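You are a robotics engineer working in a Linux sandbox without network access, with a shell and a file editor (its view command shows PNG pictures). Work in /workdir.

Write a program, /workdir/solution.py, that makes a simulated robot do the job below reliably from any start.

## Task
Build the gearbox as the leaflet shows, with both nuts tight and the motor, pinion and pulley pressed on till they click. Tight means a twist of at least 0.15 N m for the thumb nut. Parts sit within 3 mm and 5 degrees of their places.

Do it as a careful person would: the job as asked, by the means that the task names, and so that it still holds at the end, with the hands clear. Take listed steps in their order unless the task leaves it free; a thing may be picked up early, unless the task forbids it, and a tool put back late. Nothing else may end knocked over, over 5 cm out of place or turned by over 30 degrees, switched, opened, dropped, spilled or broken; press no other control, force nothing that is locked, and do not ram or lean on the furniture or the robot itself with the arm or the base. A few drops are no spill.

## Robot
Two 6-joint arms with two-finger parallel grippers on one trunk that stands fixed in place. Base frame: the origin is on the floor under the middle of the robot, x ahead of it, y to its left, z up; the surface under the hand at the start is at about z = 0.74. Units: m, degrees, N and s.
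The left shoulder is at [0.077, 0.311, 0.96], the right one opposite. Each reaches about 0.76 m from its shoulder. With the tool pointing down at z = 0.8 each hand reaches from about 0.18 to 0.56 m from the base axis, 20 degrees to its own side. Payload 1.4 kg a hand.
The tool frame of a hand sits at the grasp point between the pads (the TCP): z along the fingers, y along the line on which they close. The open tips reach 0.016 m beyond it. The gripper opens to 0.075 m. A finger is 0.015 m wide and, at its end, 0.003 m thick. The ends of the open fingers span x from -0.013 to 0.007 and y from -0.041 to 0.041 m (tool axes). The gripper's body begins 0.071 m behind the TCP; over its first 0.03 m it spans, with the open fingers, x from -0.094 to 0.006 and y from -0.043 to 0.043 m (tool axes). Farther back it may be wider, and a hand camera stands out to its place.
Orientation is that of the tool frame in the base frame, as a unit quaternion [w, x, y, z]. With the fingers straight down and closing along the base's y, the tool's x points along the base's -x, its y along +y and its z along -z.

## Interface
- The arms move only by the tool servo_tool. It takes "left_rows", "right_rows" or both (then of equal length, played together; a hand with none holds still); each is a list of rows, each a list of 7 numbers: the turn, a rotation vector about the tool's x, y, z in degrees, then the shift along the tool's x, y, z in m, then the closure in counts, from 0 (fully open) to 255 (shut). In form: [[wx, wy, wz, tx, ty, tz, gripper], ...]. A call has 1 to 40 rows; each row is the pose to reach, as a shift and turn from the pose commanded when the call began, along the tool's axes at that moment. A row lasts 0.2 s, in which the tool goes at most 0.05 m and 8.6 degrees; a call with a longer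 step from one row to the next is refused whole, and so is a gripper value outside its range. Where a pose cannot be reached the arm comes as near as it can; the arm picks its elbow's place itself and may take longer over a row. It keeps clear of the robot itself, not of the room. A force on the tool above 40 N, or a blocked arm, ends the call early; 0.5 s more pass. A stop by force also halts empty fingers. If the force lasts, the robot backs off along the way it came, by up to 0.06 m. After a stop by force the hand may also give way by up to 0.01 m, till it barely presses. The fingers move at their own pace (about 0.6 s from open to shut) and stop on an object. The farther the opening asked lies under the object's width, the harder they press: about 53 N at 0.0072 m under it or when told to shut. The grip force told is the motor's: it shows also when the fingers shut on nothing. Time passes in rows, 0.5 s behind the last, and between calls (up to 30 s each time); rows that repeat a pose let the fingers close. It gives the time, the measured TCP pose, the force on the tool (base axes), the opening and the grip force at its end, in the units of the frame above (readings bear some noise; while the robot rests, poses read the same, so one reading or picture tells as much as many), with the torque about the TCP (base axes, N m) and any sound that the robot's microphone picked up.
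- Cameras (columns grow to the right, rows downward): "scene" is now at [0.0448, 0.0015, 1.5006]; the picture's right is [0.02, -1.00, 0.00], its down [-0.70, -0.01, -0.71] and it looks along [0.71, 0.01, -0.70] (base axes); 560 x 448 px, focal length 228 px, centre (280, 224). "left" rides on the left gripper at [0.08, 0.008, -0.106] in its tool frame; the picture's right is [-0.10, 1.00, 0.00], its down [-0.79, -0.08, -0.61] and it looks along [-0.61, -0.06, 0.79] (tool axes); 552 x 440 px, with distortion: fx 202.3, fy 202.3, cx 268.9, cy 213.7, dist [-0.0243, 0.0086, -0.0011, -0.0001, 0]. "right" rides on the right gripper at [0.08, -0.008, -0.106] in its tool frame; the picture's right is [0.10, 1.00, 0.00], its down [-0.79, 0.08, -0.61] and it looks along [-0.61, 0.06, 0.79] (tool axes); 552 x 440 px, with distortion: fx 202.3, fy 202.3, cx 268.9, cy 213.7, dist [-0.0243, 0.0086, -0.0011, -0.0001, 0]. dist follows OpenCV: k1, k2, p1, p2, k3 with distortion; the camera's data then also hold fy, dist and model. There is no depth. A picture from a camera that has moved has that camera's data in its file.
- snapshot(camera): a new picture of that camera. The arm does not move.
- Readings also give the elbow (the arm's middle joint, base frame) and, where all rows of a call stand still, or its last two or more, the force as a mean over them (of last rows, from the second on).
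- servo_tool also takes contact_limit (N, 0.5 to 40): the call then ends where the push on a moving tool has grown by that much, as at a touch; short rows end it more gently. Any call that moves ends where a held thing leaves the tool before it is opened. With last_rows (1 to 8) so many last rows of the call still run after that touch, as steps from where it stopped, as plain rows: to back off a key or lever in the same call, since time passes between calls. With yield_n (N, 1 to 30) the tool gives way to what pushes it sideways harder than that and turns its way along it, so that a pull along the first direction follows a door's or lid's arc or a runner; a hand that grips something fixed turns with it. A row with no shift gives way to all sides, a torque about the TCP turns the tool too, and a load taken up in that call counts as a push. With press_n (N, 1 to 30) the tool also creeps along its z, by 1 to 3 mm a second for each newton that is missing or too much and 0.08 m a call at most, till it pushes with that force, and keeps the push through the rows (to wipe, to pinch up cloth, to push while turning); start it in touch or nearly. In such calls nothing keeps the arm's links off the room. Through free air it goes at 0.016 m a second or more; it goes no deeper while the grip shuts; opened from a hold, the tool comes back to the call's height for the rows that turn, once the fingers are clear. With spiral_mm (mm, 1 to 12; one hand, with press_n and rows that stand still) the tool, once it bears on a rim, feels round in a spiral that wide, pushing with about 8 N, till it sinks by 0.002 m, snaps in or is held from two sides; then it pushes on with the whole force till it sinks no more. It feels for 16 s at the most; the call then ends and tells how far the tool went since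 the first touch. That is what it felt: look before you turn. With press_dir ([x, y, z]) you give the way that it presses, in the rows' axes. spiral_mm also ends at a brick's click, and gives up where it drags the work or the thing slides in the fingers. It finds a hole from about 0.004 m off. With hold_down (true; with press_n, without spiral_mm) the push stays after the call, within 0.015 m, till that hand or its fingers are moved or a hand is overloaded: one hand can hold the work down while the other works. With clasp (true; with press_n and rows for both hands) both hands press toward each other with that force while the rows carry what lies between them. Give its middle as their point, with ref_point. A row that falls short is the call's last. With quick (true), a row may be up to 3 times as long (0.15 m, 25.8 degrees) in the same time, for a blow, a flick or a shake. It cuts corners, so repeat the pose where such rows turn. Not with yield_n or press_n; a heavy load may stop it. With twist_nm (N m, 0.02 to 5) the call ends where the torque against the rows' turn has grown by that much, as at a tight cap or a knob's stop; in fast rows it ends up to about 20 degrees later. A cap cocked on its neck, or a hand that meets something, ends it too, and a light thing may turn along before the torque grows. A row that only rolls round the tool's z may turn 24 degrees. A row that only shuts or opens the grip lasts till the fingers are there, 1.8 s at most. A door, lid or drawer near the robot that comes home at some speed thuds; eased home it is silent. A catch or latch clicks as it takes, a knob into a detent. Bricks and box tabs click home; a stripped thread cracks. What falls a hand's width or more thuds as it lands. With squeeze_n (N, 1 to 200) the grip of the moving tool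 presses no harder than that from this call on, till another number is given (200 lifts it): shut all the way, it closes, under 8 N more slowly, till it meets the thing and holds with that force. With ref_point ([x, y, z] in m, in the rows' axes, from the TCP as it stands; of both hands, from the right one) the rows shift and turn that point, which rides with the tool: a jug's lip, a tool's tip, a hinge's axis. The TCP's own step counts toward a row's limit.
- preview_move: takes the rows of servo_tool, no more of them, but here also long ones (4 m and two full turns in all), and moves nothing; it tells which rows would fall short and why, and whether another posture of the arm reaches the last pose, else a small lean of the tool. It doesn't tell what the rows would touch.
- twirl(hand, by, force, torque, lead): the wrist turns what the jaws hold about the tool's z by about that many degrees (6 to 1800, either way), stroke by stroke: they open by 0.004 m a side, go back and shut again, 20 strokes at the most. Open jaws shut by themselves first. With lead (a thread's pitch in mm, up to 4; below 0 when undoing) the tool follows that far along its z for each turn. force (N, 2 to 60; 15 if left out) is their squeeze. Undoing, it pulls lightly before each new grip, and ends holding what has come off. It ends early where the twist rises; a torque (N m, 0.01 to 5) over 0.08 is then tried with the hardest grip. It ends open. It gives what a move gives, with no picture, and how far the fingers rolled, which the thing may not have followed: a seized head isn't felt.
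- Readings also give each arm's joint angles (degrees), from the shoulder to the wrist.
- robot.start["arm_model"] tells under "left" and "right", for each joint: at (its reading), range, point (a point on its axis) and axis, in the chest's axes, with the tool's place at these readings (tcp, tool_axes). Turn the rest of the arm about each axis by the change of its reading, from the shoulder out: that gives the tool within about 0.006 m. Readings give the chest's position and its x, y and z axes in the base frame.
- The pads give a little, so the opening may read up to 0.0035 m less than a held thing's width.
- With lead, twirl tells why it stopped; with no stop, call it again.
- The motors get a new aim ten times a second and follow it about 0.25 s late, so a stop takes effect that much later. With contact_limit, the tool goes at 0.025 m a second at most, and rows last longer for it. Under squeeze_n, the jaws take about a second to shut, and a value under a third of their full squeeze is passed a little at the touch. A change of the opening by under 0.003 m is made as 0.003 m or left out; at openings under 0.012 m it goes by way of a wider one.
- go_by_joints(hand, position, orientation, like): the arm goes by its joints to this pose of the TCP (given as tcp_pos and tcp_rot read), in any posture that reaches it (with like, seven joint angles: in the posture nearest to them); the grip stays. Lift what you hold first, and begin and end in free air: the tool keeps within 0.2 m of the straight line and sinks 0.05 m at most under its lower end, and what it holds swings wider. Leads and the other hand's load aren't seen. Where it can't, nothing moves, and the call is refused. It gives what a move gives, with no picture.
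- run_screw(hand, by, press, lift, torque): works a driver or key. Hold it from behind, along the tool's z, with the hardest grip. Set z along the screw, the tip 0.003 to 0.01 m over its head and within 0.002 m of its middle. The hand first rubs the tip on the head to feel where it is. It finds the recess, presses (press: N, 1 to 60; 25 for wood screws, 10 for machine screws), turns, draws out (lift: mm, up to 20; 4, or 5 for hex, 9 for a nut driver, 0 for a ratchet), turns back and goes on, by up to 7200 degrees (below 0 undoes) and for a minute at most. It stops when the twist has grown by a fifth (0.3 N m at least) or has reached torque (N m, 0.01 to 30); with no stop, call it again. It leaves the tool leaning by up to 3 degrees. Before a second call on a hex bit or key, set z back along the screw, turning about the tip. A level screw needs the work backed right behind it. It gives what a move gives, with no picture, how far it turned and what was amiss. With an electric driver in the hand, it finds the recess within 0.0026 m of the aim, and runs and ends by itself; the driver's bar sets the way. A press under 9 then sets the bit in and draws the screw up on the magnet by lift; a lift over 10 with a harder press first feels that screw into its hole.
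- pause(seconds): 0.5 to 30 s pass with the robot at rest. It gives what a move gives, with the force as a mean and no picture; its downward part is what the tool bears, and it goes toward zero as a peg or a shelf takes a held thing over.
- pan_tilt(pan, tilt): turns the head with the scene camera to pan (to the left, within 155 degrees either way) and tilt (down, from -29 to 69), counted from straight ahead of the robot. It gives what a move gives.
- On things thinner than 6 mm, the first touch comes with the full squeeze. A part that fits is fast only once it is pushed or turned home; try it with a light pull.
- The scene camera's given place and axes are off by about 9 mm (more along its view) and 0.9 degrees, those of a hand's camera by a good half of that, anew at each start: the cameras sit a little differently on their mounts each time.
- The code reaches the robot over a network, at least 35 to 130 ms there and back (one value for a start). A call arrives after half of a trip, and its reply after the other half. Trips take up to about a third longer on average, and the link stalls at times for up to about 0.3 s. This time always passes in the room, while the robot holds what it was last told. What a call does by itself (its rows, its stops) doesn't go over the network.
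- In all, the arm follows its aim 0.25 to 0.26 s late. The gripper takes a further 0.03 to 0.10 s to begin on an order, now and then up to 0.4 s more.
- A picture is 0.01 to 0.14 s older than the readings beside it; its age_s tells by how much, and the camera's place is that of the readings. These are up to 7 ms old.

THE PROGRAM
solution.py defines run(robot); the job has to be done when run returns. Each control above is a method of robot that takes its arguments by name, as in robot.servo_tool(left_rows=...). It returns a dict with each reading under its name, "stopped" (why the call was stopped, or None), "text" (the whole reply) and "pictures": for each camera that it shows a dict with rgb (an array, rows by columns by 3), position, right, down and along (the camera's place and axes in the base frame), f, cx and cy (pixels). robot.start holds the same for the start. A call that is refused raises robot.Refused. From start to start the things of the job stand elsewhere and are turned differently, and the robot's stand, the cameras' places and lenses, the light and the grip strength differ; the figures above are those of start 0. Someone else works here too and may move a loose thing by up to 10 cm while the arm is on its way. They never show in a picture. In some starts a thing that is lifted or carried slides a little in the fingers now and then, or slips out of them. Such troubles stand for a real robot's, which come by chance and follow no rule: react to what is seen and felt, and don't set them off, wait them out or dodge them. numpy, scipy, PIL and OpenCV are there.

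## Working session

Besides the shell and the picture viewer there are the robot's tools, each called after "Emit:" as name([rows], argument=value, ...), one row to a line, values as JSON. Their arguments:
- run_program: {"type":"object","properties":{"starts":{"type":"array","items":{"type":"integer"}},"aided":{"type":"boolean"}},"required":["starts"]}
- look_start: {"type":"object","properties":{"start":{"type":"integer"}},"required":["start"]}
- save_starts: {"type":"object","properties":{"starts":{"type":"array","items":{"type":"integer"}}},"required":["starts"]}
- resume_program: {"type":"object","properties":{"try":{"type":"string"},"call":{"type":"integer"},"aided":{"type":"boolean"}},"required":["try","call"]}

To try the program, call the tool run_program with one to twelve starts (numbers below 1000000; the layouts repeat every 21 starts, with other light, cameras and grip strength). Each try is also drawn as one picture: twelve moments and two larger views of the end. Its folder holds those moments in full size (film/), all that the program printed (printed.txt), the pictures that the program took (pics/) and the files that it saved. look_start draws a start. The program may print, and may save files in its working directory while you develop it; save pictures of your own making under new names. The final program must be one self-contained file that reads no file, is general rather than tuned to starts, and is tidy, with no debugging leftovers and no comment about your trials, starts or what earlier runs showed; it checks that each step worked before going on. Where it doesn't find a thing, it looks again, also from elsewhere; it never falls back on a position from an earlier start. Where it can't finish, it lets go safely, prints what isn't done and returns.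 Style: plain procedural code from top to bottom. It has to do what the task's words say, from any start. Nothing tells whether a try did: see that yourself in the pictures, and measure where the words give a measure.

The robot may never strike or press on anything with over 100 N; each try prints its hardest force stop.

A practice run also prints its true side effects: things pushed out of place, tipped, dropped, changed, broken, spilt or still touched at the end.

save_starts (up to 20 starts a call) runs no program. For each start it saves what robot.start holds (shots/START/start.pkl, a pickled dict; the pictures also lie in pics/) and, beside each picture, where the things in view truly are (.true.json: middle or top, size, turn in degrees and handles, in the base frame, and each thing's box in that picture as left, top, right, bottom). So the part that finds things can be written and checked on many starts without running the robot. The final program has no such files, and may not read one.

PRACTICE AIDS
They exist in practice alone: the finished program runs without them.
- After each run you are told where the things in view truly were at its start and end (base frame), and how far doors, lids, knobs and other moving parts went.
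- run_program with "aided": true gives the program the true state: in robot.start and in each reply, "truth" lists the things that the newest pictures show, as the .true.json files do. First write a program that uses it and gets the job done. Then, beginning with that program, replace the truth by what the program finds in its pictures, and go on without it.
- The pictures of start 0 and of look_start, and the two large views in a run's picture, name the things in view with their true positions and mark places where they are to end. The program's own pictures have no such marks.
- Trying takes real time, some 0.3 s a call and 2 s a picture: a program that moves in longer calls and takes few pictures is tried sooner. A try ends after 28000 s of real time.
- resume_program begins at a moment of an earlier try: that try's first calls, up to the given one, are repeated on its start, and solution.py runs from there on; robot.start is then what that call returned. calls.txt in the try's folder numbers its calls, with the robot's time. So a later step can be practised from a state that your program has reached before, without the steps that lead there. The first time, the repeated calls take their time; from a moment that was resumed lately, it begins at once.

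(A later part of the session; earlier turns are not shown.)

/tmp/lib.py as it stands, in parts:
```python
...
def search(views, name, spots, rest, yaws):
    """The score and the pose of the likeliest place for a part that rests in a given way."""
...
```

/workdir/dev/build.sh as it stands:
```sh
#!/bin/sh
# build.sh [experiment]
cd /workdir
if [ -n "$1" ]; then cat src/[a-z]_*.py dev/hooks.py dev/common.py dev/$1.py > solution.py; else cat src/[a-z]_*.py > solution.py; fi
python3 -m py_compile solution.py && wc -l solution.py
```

```bash
cd /workdir; cut -c1-200 runs/019_start35/dev.txt
```

```text
[1 491 2]    plan value 25.5
[1 491 2] ===== bridge right tilt 49 69.99999999999999 90 True
[3 501 21]    watch (array([ 23.88, 193.01,  72.98]), np.float64(-5.0))
[8 509 41]    settle [-2.47  0.11 -3.9 ] [-0.16  0.3   0.27]
[9 511 48]    settle [-2.76 -0.74 -2.31] [-0.42  0.7  -0.13]
[10 513 55]    settle [-1.18 -0.54 -1.07] [-0.18  0.16  0.22]
[10 513 55] pick [100.17   2.49   9.8 ] off [1.11 0.51 1.04]
[11 514 65]         T [([106.0, 6.0, 11.0], 11, -112.0)] gap 20.7 F [4.2, 1.8, 0.8] elbow 45.3
[11 514 65] gap 20.7 54.9
[12 516 78]         T [([102.0, 3.0, 21.0], 10, -112.0)] gap 20.7 F [5.3, 2.0, -3.1] elbow 44.7
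[13 516 80]    refit ('right',) bridge 0.47 195 [  0.77 209.  ] [ 0.15 -0.4   4.37]
[14 520 90]         T [([-6.0, 4.0, 70.0], 2, -91.0)] gap 20.7 F [-4.9, -0.8, -2.1] elbow 58.0
[14 520 90]    watch (array([ 23.88, 193.01,  72.98]), np.float64(-5.0))
[16 520 94]    held [[0.83, 204.0], [0.91, 67.0]] [-1.13  0.78 20.12] tilt [-1.88  0.38] yaw -0.5 in hand [-10.66  -0.02  38.9 ] 50.3 err [-0.7  -0.22 -0.35] tilt 2 yaw -91.0
[16 520 94]    settle [ 1.13 -0.78 -0.12] [0.37 1.88 0.49]
[17 523 98]         T [([-4.0, 2.0, 69.0], 1, -91.0)] gap 20.7 F [0.4, -0.2, 0.7] elbow 52.8
[17 523 98]    settle [-0.47  0.45  1.89] [0.41 0.05 0.29]
[19 523 103]    held [[0.93, 198.0], [1.0, 69.0]] [ 1.54 -0.91 18.16] tilt [-0.43  0.52] yaw -0.6 in hand [-10.92  -0.34  39.35] 50.4 err [0.03 0.09 0.69] tilt 1 yaw -91.0
[19 523 103]    settle [-1.54  0.91  1.84] [0.51 0.43 0.55]
[20 525 107]         T [([-3.0, 2.0, 68.0], 1, -90.0)] gap 20.7 F [0.2, -0.7, 0.4] elbow 51.9
[20 525 107]    settle [-1.57 -0.37  2.03] [0.23 0.35 0.16]
[21 527 111]         T [([-5.0, 0.0, 71.0], 1, -90.0)] gap 20.7 F [3.0, 0.7, -0.3] elbow 51.8
[21 527 111]    settle [ 0.33  1.14 -0.52] [ 0.08 -0.16  0.1 ]
[22 529 114]         T [([-3.0, 1.0, 70.0], 1, -90.0)] gap 20.7 F [6.2, 1.4, 0.2] elbow 51.3
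[23 530 121]         T [([-3.0, 1.0, 66.0], 1, -90.0)] gap 20.7 F [0.5, -0.7, 1.9] elbow 52.3
[23 530 121]    down [ 1.76  0.19 15.84] F [0.5, -0.7, 1.9] M [-0.07, 0.1, -0.02] lead [ 0.13  0.72  0.6  -0.49 -0.12 -0.21] gap 20.7 54.9
[24 534 144]         T [([-3.0, 0.0, 66.0], 1, -90.0)] gap 20.7 F [-4.7, -1.6, 1.7] elbow 52.5
[24 534 144]    wiggle [ 1.87 -1.61 14.95] F [-4.7, -1.6, 1.7] M [0.1, -0.04, 0.0] lead [ 0.05  1.25  0.65  1.57  1.83 -0.38] gap 20.7 54.9
[26 534 150]    held [[0.92, 200.0], [1.0, 68.0]] [ 2.61 -2.35 16.09] tilt [-0.41  0.04] yaw -0.2 in hand [-11.03  -0.33  39.28] 50.2 err [0.11 0.62 0.61] tilt 1 yaw -90.0
[27 538 172]         T [([-3.0, 0.0, 66.0], 1, -91.0)] gap 20.7 F [-9.8, -3.5, 1.5] elbow 52.9
[27 538 172]    wiggle [ 2.55 -2.39 15.77] F [-9.8, -3.5, 1.5] M [0.24, -0.05, 0.01] lead [ 0.13  1.51  0.28  1.91  1.72 -0.45] gap 20.7 55.3
[29 538 179]    held [[0.95, 202.0], [0.99, 68.0]] [ 2.91 -3.25 16.12] tilt [-0.11  0.06] yaw -0.5 in hand [-11.04  -0.23  38.99] 50.0 err [ 0.41 -0.27  0.65] tilt 1 yaw -91.0
[30 542 203]         T [([-3.0, -1.0, 66.0], 0, -90.0)] gap 20.7 F [-9.3, -2.6, 1.3] elbow 54.2
[30 542 203]    wiggle [ 2.97 -3.62 15.98] F [-9.3, -2.6, 1.3] M [0.18, -0.03, -0.01] lead [ 0.24  1.89 -0.44  2.44  1.63 -0.19] gap 20.7 55.3
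[31 544 212]         T [([-6.0, 2.0, 68.0], 1, -90.0)] gap 20.7 F [1.3, 0.2, 0.4] elbow 52.6
[31 544 212]    watch (array([ 23.88, 193.01,  72.98]), np.float64(-5.0))
[33 544 216]    held [[0.91, 202.0], [1.0, 67.0]] [-0.32 -1.03 17.54] tilt [-0.13  0.12] yaw 0.1 in hand [-11.19  -0.13  39.02] 49.6 err [ 0.19 -0.05  0.07] tilt 1 yaw -90.0
[33 544 216]    settle [0.32 1.03 2.46] [ 0.12  0.13 -0.14]
[34 547 220]         T [([-4.0, 3.0, 70.0], 1, -90.0)] gap 20.7 F [-2.3, -1.5, 0.2] elbow 51.0
[34 547 220]    settle [-2.05  0.15  0.99] [0.19 0.14 0.03]
[35 548 223]         T [([-6.0, 2.0, 66.0], 1, -90.0)] gap 20.7 F [7.9, 2.0, -0.3] elbow 52.5
[35 548 223]    settle [0.12 0.31 3.69] [ 0.11 -0.22  0.21]
[36 550 229]         T [([-8.0, 1.0, 68.0], 1, -90.0)] gap 20.7 F [-8.8, -3.1, 0.0] elbow 53.6
[38 550 233]    held [[0.96, 202.0], [0.97, 66.0]] [-2.37 -1.18 18.01] tilt [0.46 0.31] yaw -0.1 in hand [-11.23  -0.09  39.17] 49.8 err [0.16 0.81 0.54] tilt 1 yaw -90.0
[38 550 233]    settle [2.37 1.18 1.99] [ 0.31 -0.46  0.08]
[39 553 237]         T [([-5.0, 3.0, 70.0], 1, -90.0)] gap 20.7 F [0.8, 0.7, 0.5] elbow 53.5
[39 553 237]    settle [-0.34 -0.28  0.7 ] [0.13 0.23 0.13]
[40 554 241]         T [([-6.0, 2.0, 63.0], 1, -90.0)] gap 20.7 F [2.4, 0.2, 1.2] elbow 55.0
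[40 554 241]    down [-0.79  0.36 12.68] F [2.4, 0.2, 1.2] M [-0.05, 0.06, 0.0] lead [ 0.2   0.95 -0.77  0.29  0.13 -0.1 ] gap 20.7 54.7
[41 556 251]         T [([-6.0, 2.0, 51.0], 1, -90.0)] gap 20.7 F [-7.2, -2.1, 2.7] elbow 55.9
[41 556 251]    seat [-0.32 -0.94 -0.86] F [-7.2, -2.1, 2.7] M [0.12, -0.07, 0.02] lead [-0.12  1.25 -0.02  1.5   1.32  0.11] gap 20.7 55.4
[42 557 258]         T [([-6.0, 2.0, 51.0], 1, -90.0)] gap 20.7 F [-8.5, -1.8, -0.3] elbow 55.7
[42 557 258]    watch (array([ 23.88, 193.01,  72.98]), np.float64(-5.0))
[44 557 266]       unseen left [('short spacer', 0.27, 12.0)]
[44 557 266]    held [[0.85, 164.0], [0.98, 62.0]] [-0.27 -0.28  0.22] tilt [-0.46  0.06] yaw -0.1 in hand [-11.46   0.01  39.2 ] 49.6 err [ 0.21  0.7  -0.26] tilt 1 yaw -90.0
[45 559 276]         T [([-6.0, 2.0, 50.0], 0, -90.0)] gap 30.8 F [-0.2, -0.6, 0.1] elbow 55.5
[46 562 279]         T [([-6.0, 2.0, 50.0], 0, -90.0)] gap 30.8 F [-1.1, 0.4, -1.4] elbow 50.7
[48 562 283] LEFT bridge 1 [-0.18 -0.35 -0.01] [-0.93 -0.03] fast False err [0.29 0.63 0.52] tilt 0 yaw -90.0
[50 572 297]         T [([-6.0, 2.0, 50.0], 0, -90.0)] gap 30.8 F [2.9, 0.3, 0.7] elbow 121.1
```

```bash
cd /workdir; cat > /tmp/r9.py <<'E'
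import glob,re,sys,collections
D=collections.defaultdict(list)
for f in sorted(sum((glob.glob(f'/workdir/runs/{a}_start*/dev.txt') for a in sys.argv[1:]),[])):
    cur=None
    for l in open(f):
        m=re.search(r'===== (.*?) (left|right) tilt',l)
        if m: cur=[0,0];D[m.group(1)].append(cur);seat=False
        elif cur is not None:
            if '   down ' in l: cur[0]+=1
            if '   seat ' in l: seat=True
            if '   wiggle ' in l and not seat: cur[1]+=1
for k,v in D.items(): print('%-14s'%k,' '.join('%d/%d'%tuple(x) for x in v))
E
python3 /tmp/r9.py 014 015 016
```

```text
motor          1/1 1/0 1/1 1/1 1/1 1/0 1/1 1/0 1/1 1/0 1/1 1/1 1/1 1/1 1/1 1/1 1/1 1/1 1/1 1/1 1/1 1/1 1/1 1/1 1/1 1/1
pinion         1/1 1/1 2/4 1/1 1/1 1/0 1/1 1/1 1/1 1/0 1/0 1/1 1/0 1/1 1/1 1/1 2/4 2/3 1/0 1/0 1/0 1/1 1/0 1/0 1/0 1/1
long spacer    1/0 1/0 1/1 1/1 1/1 1/0 1/1 1/0 1/0 1/1 1/0 1/0 1/0 1/1 1/0 1/1 1/1 1/1 1/0 1/0 1/1 1/1 1/0 1/1 1/1 1/0
short spacer   1/0 1/0 2/4 1/1 1/1 1/1 1/1 1/1 1/0 1/1 1/0 1/0 1/2 1/1 1/0 1/1 1/0 1/1 1/1 1/0 1/1 1/1 1/0 1/1 0/0 1/1
red gear       1/1 1/1 1/0 1/1 1/1 1/0 1/1 1/1 1/1 1/1 1/1 1/1 1/1 1/0 1/1 1/1 1/1 1/1 1/1 1/1 1/1 1/1 1/1 1/0 1/1
blue gear      1/0 1/0 2/3 1/1 1/1 1/1 1/0 1/1 1/1 1/1 1/1 1/1 1/1 1/1 1/0 1/0 1/0 1/1 1/1 1/1 1/1 1/0 1/0 1/1 1/1
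yellow gear    1/0 1/1 2/4 1/1 1/0 1/1 1/1 1/0 1/1 1/1 1/1 1/1 1/0 1/1 1/1 1/0 1/1 1/1 1/1 1/1 1/0 1/1 1/1 1/1 1/0
white gear     1/1 1/0 2/4 1/1 1/1 1/1 1/0 1/3 1/1 0/0 0/0 0/0 0/0 0/0 0/0 0/0 0/0 0/0 0/0 0/0 0/0 1/0 1/1 1/2 1/1 1/1 0/0 1/1 1/1 1/0 1/0 1/1 1/1 1/1 1/1 1/1 1/0
first sleeve   1/0 1/1 1/1 1/1 1/1 1/1 2/3 1/1 1/0 1/0 1/1 1/1 1/1 1/1 1/1 1/0 1/1 1/1 1/1 1/0 1/1 1/1 1/1 1/1
second sleeve  1/1 1/1 1/0 1/0 1/1 1/1 1/1 1/0 1/1 1/1 1/1 1/0 1/2 1/0 1/1 1/1 1/0 1/1 1/1 1/0 1/1 1/1 1/0 1/1
bridge         1/0 1/0 1/0 1/0 1/0 1/1 0/0 0/0 0/0 0/0 0/0 0/0 0/0 0/0 1/1 1/1 1/1 1/0 1/1 1/0 1/0 1/0 1/0 0/0 0/0 0/0 0/0 0/0 0/0 1/0 0/0 1/0 0/0 0/0 0/0 1/1 1/0 1/0 1/0 0/0 1/1 0/0 0/0 0/0 0/0 0/0 0/0 0/0 0/0 0/0 0/0 1/0 1/1
first nut      1/2 0/0 0/0 1/1 1/1 2/3 2/3 1/1 2/4 1/2 2/3 1/1 1/0 1/1 1/1 1/3 1/1 1/1 1/1 1/1 2/4 2/3 1/1 1/0 1/2
second nut     1/1 1/2 1/1 1/1 1/0 2/6 1/1 1/1 1/0 1/3 1/0 1/1 1/0 1/1 1/1 1/1 1/3 1/1 1/1 1/1 1/1 1/1
pulley         1/0 1/3 1/1 1/1 0/0 0/0 0/0 0/0 0/0 0/0 0/0 0/0 0/0 0/0 0/0 2/4 1/1 1/0 1/1 1/1 1/0 1/1 1/1 1/1 1/1 0/0 0/0 0/0 0/0 0/0 0/0 0/0 0/0 0/0 0/0 0/0 1/1 1/1 1/0 1/1 1/1 1/1 1/1 1/1
```

```bash
cd /workdir; sh dev/build.sh x7; (OMP_NUM_THREADS=1 python3 dev/mock.py 3 > /tmp/m3.txt 2>&1 &  OMP_NUM_THREADS=1 python3 dev/mock.py 5 "move:bridge:(60,20,15)" > /tmp/m5.txt 2>&1; wait); tail -n 22 /tmp/m3.txt | cut -c1-160; tail -n 25 /tmp/m5.txt | cut -c1-160
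```

```text
2161 solution.py
MOCK swing 20
The gearbox is built.
clock 526 real 205
blue gear [0. 0. 0.]; white gear [0. 0. 0.]; yellow gear [0. 0. 0.]; motor [0. 0. 0.]; pinion [0. 0. 0.]; long spacer [0. 0. 0.]; short spacer [0. 0. 0.]; bridg
MOCK move:bridge:(60,20,15)
At the bridge: the bridge is not where it was.
MOCK swing -0
The gearbox is built.
clock 569 real 226
blue gear [0. 0. 0.]; white gear [0. 0. 0.]; yellow gear [0. 0. 0.]; motor [0. 0. 0.]; pinion [0. 0. 0.]; long spacer [0. 0. 0.]; short spacer [0. 0. 0.]; bridg
```

```bash
cd /workdir; cp -r src dev/src_020; sh dev/build.sh x7
```

```text
2161 solution.py
```

Emit:
run_program(starts=[35,21,37,48,38,44,47,52], aided=true)

```text
start 35: the program ran to its end; ended at 1176 s after 623 calls; force stops 0; side effects: none; picture: runs/020_start35/film.png
truly, at the start (base frame, m): white double gear middle [0.547, 0.27, 0.772], turned -90.0 degrees; yellow double gear middle [0.629, 0.27, 0.772], turned -90.0 degrees; blue double gear middle [0.465, 0.27, 0.772], turned -90.0 degrees; red output gear middle [0.465, -0.22, 0.79], turned -90.0 degrees; long spacer middle [0.575, 0.19, 0.774], turned -90.0 degrees; short spacer middle [0.635, 0.19, 0.77], turned -90.0 degrees; pillar sleeve middle [0.575, -0.145, 0.785], turned -90.0 degrees; pillar sleeve middle [0.635, -0.145, 0.785], turned -90.0 degrees; bridge bar middle [0.65, 0.027, 0.777], turned -90.0 degrees; gearbox motor middle [0.455, 0.19, 0.782], turned -90.0 degrees; pinion gear middle [0.515, 0.19, 0.778], turned -90.0 degrees; thumb nut middle [0.455, -0.145, 0.772], turned -90.0 degrees; thumb nut middle [0.515, -0.145, 0.772], turned -90.0 degrees; output pulley middle [0.56, -0.22, 0.771], turned -90.0 degrees
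truly, at the end (base frame, m): white double gear middle [0.545, 0.066, 0.799], turned -141.0 degrees; yellow double gear middle [0.545, 0.04, 0.791], turned -140.0 degrees; blue double gear middle [0.545, 0.012, 0.783], turned -101.0 degrees; red output gear middle [0.545, -0.018, 0.802], turned -91.0 degrees; long spacer middle [0.545, 0.066, 0.782], turned -40.0 degrees; short spacer middle [0.545, 0.04, 0.778], turned -88.0 degrees; pillar sleeve middle [0.546, 0.12, 0.793], turned -97.0 degrees; pillar sleeve middle [0.544, -0.065, 0.793], turned -80.0 degrees; bridge bar middle [0.544, 0.028, 0.815], turned -90.0 degrees; gearbox motor middle [0.545, 0.09, 0.79], turned -91.0 degrees; thumb nut middle [0.544, -0.065, 0.825], turned -125.0 degrees; thumb nut middle [0.545, 0.12, 0.825], turned -95.0 degrees; output pulley middle [0.545, -0.018, 0.825], turned -70.0 degrees; gearbox plate middle [0.545, 0.027, 0.797], turned -90.0 degrees; gearbox board middle [0.55, 0.025, 0.759], turned -90.0 degrees
The gearbox is built.

start 21: the program ran to its end; ended at 1228 s after 661 calls; force stops 0; side effects: none; picture: runs/020_start21/film.png
truly, at the start (base frame, m): white double gear middle [0.547, 0.27, 0.772], turned -90.0 degrees; yellow double gear middle [0.629, 0.27, 0.772], turned -90.0 degrees; blue double gear middle [0.465, 0.27, 0.772], turned -90.0 degrees; red output gear middle [0.465, -0.22, 0.79], turned -90.0 degrees; long spacer middle [0.575, 0.19, 0.774], turned -90.0 degrees; short spacer middle [0.635, 0.19, 0.77], turned -90.0 degrees; pillar sleeve middle [0.575, -0.145, 0.785], turned -90.0 degrees; pillar sleeve middle [0.635, -0.145, 0.785], turned -90.0 degrees; bridge bar middle [0.65, 0.028, 0.777], turned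 -90.0 degrees; gearbox motor middle [0.455, 0.19, 0.782], turned -90.0 degrees; pinion gear middle [0.515, 0.19, 0.778], turned -90.0 degrees; thumb nut middle [0.455, -0.145, 0.772], turned -90.0 degrees; thumb nut middle [0.515, -0.145, 0.772], turned -90.0 degrees; output pulley middle [0.56, -0.22, 0.771], turned -90.0 degrees
truly, at the end (base frame, m): white double gear middle [0.545, 0.066, 0.799], turned -140.0 degrees; yellow double gear middle [0.545, 0.04, 0.791], turned -141.0 degrees; blue double gear middle [0.545, 0.012, 0.783], turned -100.0 degrees; red output gear middle [0.545, -0.018, 0.802], turned -90.0 degrees; long spacer middle [0.545, 0.066, 0.782], turned -149.0 degrees; short spacer middle [0.545, 0.04, 0.778], turned -89.0 degrees; pillar sleeve middle [0.545, 0.12, 0.793], turned -99.0 degrees; pillar sleeve middle [0.544, -0.065, 0.793], turned -82.0 degrees; bridge bar middle [0.545, 0.028, 0.815], turned -91.0 degrees; gearbox motor middle [0.545, 0.09, 0.79], turned -90.0 degrees; thumb nut middle [0.545, 0.12, 0.825], turned -94.0 degrees; thumb nut middle [0.544, -0.065, 0.825], turned -126.0 degrees; output pulley middle [0.545, -0.018, 0.825], turned -60.0 degrees; gearbox plate middle [0.545, 0.027, 0.797], turned -90.0 degrees; gearbox board middle [0.55, 0.025, 0.759], turned -90.0 degrees
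The gearbox is built.

start 37: the program ran to its end; ended at 1190 s after 598 calls; force stops 0; side effects: none; picture: runs/020_start37/film.png
truly, at the start (base frame, m): white double gear middle [0.547, 0.27, 0.772], turned -90.0 degrees; yellow double gear middle [0.629, 0.27, 0.772], turned -90.0 degrees; blue double gear middle [0.465, 0.27, 0.772], turned -90.0 degrees; red output gear middle [0.465, -0.22, 0.79], turned -90.0 degrees; long spacer middle [0.575, 0.19, 0.774], turned -90.0 degrees; pillar sleeve middle [0.575, -0.145, 0.785], turned -90.0 degrees; pillar sleeve middle [0.635, -0.145, 0.785], turned -90.0 degrees; bridge bar middle [0.65, 0.027, 0.777], turned -90.0 degrees; gearbox motor middle [0.455, 0.19, 0.782], turned -90.0 degrees; pinion gear middle [0.515, 0.19, 0.778], turned -90.0 degrees; thumb nut middle [0.455, -0.145, 0.772], turned -90.0 degrees; thumb nut middle [0.515, -0.145, 0.772], turned -90.0 degrees; output pulley middle [0.56, -0.22, 0.771], turned -90.0 degrees; gearbox plate middle [0.545, 0.028, 0.797], turned -90.0 degrees; gearbox board middle [0.55, 0.025, 0.759], turned -90.0 degrees
truly, at the end (base frame, m): white double gear middle [0.545, 0.065, 0.799], turned -141.0 degrees; yellow double gear middle [0.545, 0.039, 0.791], turned -141.0 degrees; blue double gear middle [0.545, 0.011, 0.783], turned -101.0 degrees; red output gear middle [0.545, -0.018, 0.802], turned -91.0 degrees; long spacer middle [0.545, 0.065, 0.782], turned -148.0 degrees; short spacer middle [0.545, 0.039, 0.778], turned -87.0 degrees; pillar sleeve middle [0.545, 0.12, 0.793], turned -97.0 degrees; pillar sleeve middle [0.544, -0.065, 0.793], turned -92.0 degrees; bridge bar middle [0.544, 0.028, 0.815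], turned -90.0 degrees; gearbox motor middle [0.545, 0.089, 0.79], turned -90.0 degrees; pinion gear middle [0.545, 0.089, 0.805], turned -100.0 degrees; thumb nut middle [0.544, -0.066, 0.825], turned -129.0 degrees; thumb nut middle [0.545, 0.119, 0.825], turned -104.0 degrees; output pulley middle [0.545, -0.018, 0.825], turned -60.0 degrees; gearbox plate middle [0.545, 0.027, 0.797], turned -90.0 degrees; gearbox board middle [0.55, 0.025, 0.759], turned -90.0 degrees
At the short spacer: the short spacer is not where it was.
The gearbox is built.

start 48: the program ran to its end; ended at 1129 s after 619 calls; force stops 0; side effects: none; picture: runs/020_start48/film.png
truly, at the start (base frame, m): white double gear middle [0.547, 0.27, 0.772], turned -90.0 degrees; yellow double gear middle [0.629, 0.27, 0.772], turned -90.0 degrees; blue double gear middle [0.465, 0.27, 0.772], turned -90.0 degrees; red output gear middle [0.465, -0.22, 0.79], turned -90.0 degrees; long spacer middle [0.575, 0.19, 0.774], turned -90.0 degrees; short spacer middle [0.635, 0.19, 0.77], turned -90.0 degrees; pillar sleeve middle [0.575, -0.145, 0.785], turned -90.0 degrees; pillar sleeve middle [0.635, -0.145, 0.785], turned -90.0 degrees; bridge bar middle [0.65, 0.027, 0.777], turned -90.0 degrees; gearbox motor middle [0.455, 0.19, 0.782], turned -90.0 degrees; pinion gear middle [0.515, 0.19, 0.778], turned -90.0 degrees; thumb nut middle [0.455, -0.145, 0.772], turned -90.0 degrees; thumb nut middle [0.515, -0.145, 0.772], turned -90.0 degrees; output pulley middle [0.56, -0.22, 0.771], turned -90.0 degrees
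truly, at the end (base frame, m): white double gear middle [0.545, 0.066, 0.799], turned -140.0 degrees; yellow double gear middle [0.545, 0.04, 0.791], turned -141.0 degrees; blue double gear middle [0.545, 0.012, 0.783], turned -101.0 degrees; red output gear middle [0.544, -0.018, 0.802], turned -91.0 degrees; long spacer middle [0.545, 0.066, 0.782], turned -39.0 degrees; short spacer middle [0.545, 0.04, 0.778], turned -88.0 degrees; pillar sleeve middle [0.546, 0.12, 0.793], turned -97.0 degrees; pillar sleeve middle [0.544, -0.065, 0.793], turned -81.0 degrees; bridge bar middle [0.544, 0.028, 0.815], turned -90.0 degrees; gearbox motor middle [0.545, 0.09, 0.79], turned -90.0 degrees; pinion gear middle [0.545, 0.09, 0.805], turned -99.0 degrees; thumb nut middle [0.544, -0.065, 0.825], turned -129.0 degrees; thumb nut middle [0.545, 0.12, 0.825], turned -104.0 degrees; output pulley middle [0.544, -0.018, 0.825], turned -70.0 degrees; gearbox plate middle [0.545, 0.027, 0.797], turned -90.0 degrees; gearbox board middle [0.55, 0.025, 0.759], turned -90.0 degrees
The gearbox is built.

start 38: the program ran to its end; ended at 1172 s after 646 calls; force stops 0; side effects: none; picture: runs/020_start38/film.png
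truly, at the start (base frame, m): white double gear middle [0.547, 0.27, 0.772], turned -90.0 degrees; yellow double gear middle [0.629, 0.27, 0.772], turned -90.0 degrees; blue double gear middle [0.465, 0.27, 0.772], turned -90.0 degrees; red output gear middle [0.465, -0.22, 0.79], turned -90.0 degrees; long spacer middle [0.575, 0.19, 0.774], turned -90.0 degrees; pillar sleeve middle [0.575, -0.145, 0.785], turned -90.0 degrees; pillar sleeve middle [0.635, -0.145, 0.785], turned -90.0 degrees; bridge bar middle [0.65, 0.028, 0.777], turned -90.0 degrees; gearbox motor middle [0.455, 0.19, 0.782], turned -90.0 degrees; pinion gear middle [0.515, 0.19, 0.778], turned -90.0 degrees; thumb nut middle [0.455, -0.145, 0.772], turned -90.0 degrees; thumb nut middle [0.515, -0.145, 0.772], turned -90.0 degrees; output pulley middle [0.56, -0.22, 0.771], turned -90.0 degrees; gearbox plate middle [0.545, 0.028, 0.797], turned -90.0 degrees; gearbox board middle [0.55, 0.025, 0.759], turned -90.0 degrees
truly, at the end (base frame, m): white double gear middle [0.545, 0.066, 0.799], turned -140.0 degrees; yellow double gear middle [0.545, 0.04, 0.791], turned -140.0 degrees; blue double gear middle [0.545, 0.012, 0.783], turned -101.0 degrees; red output gear middle [0.545, -0.018, 0.802], turned -90.0 degrees; long spacer middle [0.545, 0.066, 0.782], turned -149.0 degrees; short spacer middle [0.545, 0.04, 0.778], turned -88.0 degrees; pillar sleeve middle [0.545, 0.12, 0.793], turned -99.0 degrees; pillar sleeve middle [0.544, -0.065, 0.793], turned -91.0 degrees; bridge bar middle [0.545, 0.027, 0.815], turned -90.0 degrees; gearbox motor middle [0.545, 0.09, 0.79], turned -91.0 degrees; thumb nut middle [0.544, -0.065, 0.825], turned -126.0 degrees; thumb nut middle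 [0.546, 0.12, 0.825], turned -104.0 degrees; output pulley middle [0.545, -0.018, 0.825], turned -60.0 degrees; gearbox plate middle [0.545, 0.027, 0.797], turned -90.0 degrees; gearbox board middle [0.55, 0.025, 0.759], turned -90.0 degrees
The gearbox is built.

start 44: the program ran to its end; ended at 1160 s after 584 calls; force stops 0; side effects: none; picture: runs/020_start44/film.png
truly, at the start (base frame, m): white double gear middle [0.547, 0.27, 0.772], turned -90.0 degrees; yellow double gear middle [0.629, 0.27, 0.772], turned -90.0 degrees; blue double gear middle [0.465, 0.27, 0.772], turned -90.0 degrees; red output gear middle [0.465, -0.22, 0.79], turned -90.0 degrees; long spacer middle [0.575, 0.19, 0.774], turned -90.0 degrees; pillar sleeve middle [0.575, -0.145, 0.785], turned -90.0 degrees; pillar sleeve middle [0.635, -0.145, 0.785], turned -90.0 degrees; bridge bar middle [0.65, 0.028, 0.777], turned -90.0 degrees; gearbox motor middle [0.455, 0.19, 0.782], turned -90.0 degrees; pinion gear middle [0.515, 0.19, 0.778], turned -90.0 degrees; thumb nut middle [0.455, -0.145, 0.772], turned -90.0 degrees; thumb nut middle [0.515, -0.145, 0.772], turned -90.0 degrees; output pulley middle [0.56, -0.22, 0.771], turned -90.0 degrees; gearbox plate middle [0.545, 0.028, 0.797], turned -90.0 degrees; gearbox board middle [0.55, 0.025, 0.759], turned -90.0 degrees
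truly, at the end (base frame, m): white double gear middle [0.545, 0.066, 0.799], turned -142.0 degrees; yellow double gear middle [0.545, 0.04, 0.791], turned -140.0 degrees; blue double gear middle [0.545, 0.012, 0.783], turned -101.0 degrees; red output gear middle [0.545, -0.018, 0.802], turned -90.0 degrees; long spacer middle [0.545, 0.066, 0.782], turned -39.0 degrees; short spacer middle [0.545, 0.04, 0.778], turned -90.0 degrees; pillar sleeve middle [0.546, 0.12, 0.793], turned -98.0 degrees; pillar sleeve middle [0.544, -0.065, 0.793], turned -82.0 degrees; bridge bar middle [0.545, 0.027, 0.815], turned -90.0 degrees; gearbox motor middle [0.545, 0.09, 0.79], turned -90.0 degrees; pinion gear middle [0.545, 0.09, 0.805], turned -100.0 degrees; thumb nut middle [0.544, -0.065, 0.825], turned -129.0 degrees; thumb nut middle [0.545, 0.12, 0.825], turned -97.0 degrees; output pulley middle [0.545, -0.018, 0.825], turned -70.0 degrees; gearbox plate middle [0.545, 0.027, 0.797], turned -90.0 degrees; gearbox board middle [0.55, 0.025, 0.759], turned -90.0 degrees
The gearbox is built.

start 47: the program ran to its end; ended at 1188 s after 615 calls; force stops 0; side effects: none; picture: runs/020_start47/film.png
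truly, at the start (base frame, m): white double gear middle [0.547, 0.27, 0.772], turned -90.0 degrees; yellow double gear middle [0.629, 0.27, 0.772], turned -90.0 degrees; blue double gear middle [0.465, 0.27, 0.772], turned -90.0 degrees; red output gear middle [0.465, -0.22, 0.79], turned -90.0 degrees; long spacer middle [0.575, 0.19, 0.774], turned -90.0 degrees; short spacer middle [0.635, 0.19, 0.77], turned -90.0 degrees; pillar sleeve middle [0.575, -0.145, 0.785], turned -90.0 degrees; pillar sleeve middle [0.635, -0.145, 0.785], turned -90.0 degrees; bridge bar middle [0.65, 0.028, 0.777], turned -90.0 degrees; gearbox motor middle [0.455, 0.19, 0.782], turned -90.0 degrees; pinion gear middle [0.515, 0.19, 0.778], turned -90.0 degrees; thumb nut middle [0.455, -0.145, 0.772], turned -90.0 degrees; thumb nut middle [0.515, -0.145, 0.772], turned -90.0 degrees; output pulley middle [0.56, -0.22, 0.771], turned -90.0 degrees
truly, at the end (base frame, m): white double gear middle [0.545, 0.066, 0.799], turned -141.0 degrees; yellow double gear middle [0.545, 0.04, 0.791], turned -141.0 degrees; blue double gear middle [0.545, 0.012, 0.783], turned -101.0 degrees; red output gear middle [0.545, -0.018, 0.802], turned -91.0 degrees; long spacer middle [0.545, 0.066, 0.782], turned -38.0 degrees; short spacer middle [0.545, 0.04, 0.778], turned -89.0 degrees; pillar sleeve middle [0.546, 0.12, 0.793], turned -99.0 degrees; pillar sleeve middle [0.544, -0.065, 0.793], turned -82.0 degrees; bridge bar middle [0.545, 0.028, 0.815], turned -90.0 degrees; gearbox motor middle [0.545, 0.09, 0.79], turned -90.0 degrees; pinion gear middle [0.545, 0.09, 0.805], turned -100.0 degrees; thumb nut middle [0.544, -0.065, 0.825], turned -128.0 degrees; thumb nut middle [0.545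, 0.12, 0.825], turned -102.0 degrees; output pulley middle [0.545, -0.018, 0.825], turned -60.0 degrees; gearbox plate middle [0.545, 0.027, 0.797], turned -90.0 degrees; gearbox board middle [0.55, 0.025, 0.759], turned -90.0 degrees
The gearbox is built.

start 52: the program ran to its end; ended at 1243 s after 667 calls; force stops 0; side effects: none; picture: runs/020_start52/film.png
truly, at the start (base frame, m): white double gear middle [0.547, 0.27, 0.772], turned -90.0 degrees; yellow double gear middle [0.629, 0.27, 0.772], turned -90.0 degrees; blue double gear middle [0.465, 0.27, 0.772], turned -90.0 degrees; red output gear middle [0.465, -0.22, 0.79], turned -90.0 degrees; long spacer middle [0.575, 0.19, 0.774], turned -90.0 degrees; short spacer middle [0.635, 0.19, 0.77], turned -90.0 degrees; pillar sleeve middle [0.575, -0.145, 0.785], turned -90.0 degrees; pillar sleeve middle [0.635, -0.145, 0.785], turned -90.0 degrees; bridge bar middle [0.65, 0.028, 0.777], turned -90.0 degrees; gearbox motor middle [0.455, 0.19, 0.782], turned -90.0 degrees; pinion gear middle [0.515, 0.19, 0.778], turned -90.0 degrees; thumb nut middle [0.455, -0.145, 0.772], turned -90.0 degrees; thumb nut middle [0.515, -0.145, 0.772], turned -90.0 degrees; output pulley middle [0.56, -0.22, 0.771], turned -90.0 degrees
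truly, at the end (base frame, m): white double gear middle [0.545, 0.066, 0.799], turned -141.0 degrees; yellow double gear middle [0.545, 0.04, 0.791], turned -141.0 degrees; blue double gear middle [0.545, 0.012, 0.783], turned -101.0 degrees; red output gear middle [0.544, -0.018, 0.802], turned -100.0 degrees; long spacer middle [0.545, 0.066, 0.782], turned -148.0 degrees; short spacer middle [0.545, 0.04, 0.778], turned -90.0 degrees; pillar sleeve middle [0.545, 0.12, 0.793], turned -98.0 degrees; pillar sleeve middle [0.544, -0.065, 0.793], turned -81.0 degrees; bridge bar middle [0.544, 0.028, 0.815], turned -90.0 degrees; gearbox motor middle [0.545, 0.09, 0.79], turned -91.0 degrees; thumb nut middle [0.544, -0.065, 0.825], turned -128.0 degrees; thumb nut middle [0.545, 0.12, 0.825], turned -103.0 degrees; output pulley middle [0.544, -0.018, 0.825], turned -60.0 degrees; gearbox plate middle [0.545, 0.027, 0.797], turned -90.0 degrees; gearbox board middle [0.55, 0.025, 0.759], turned -90.0 degrees
The gearbox is built.
```

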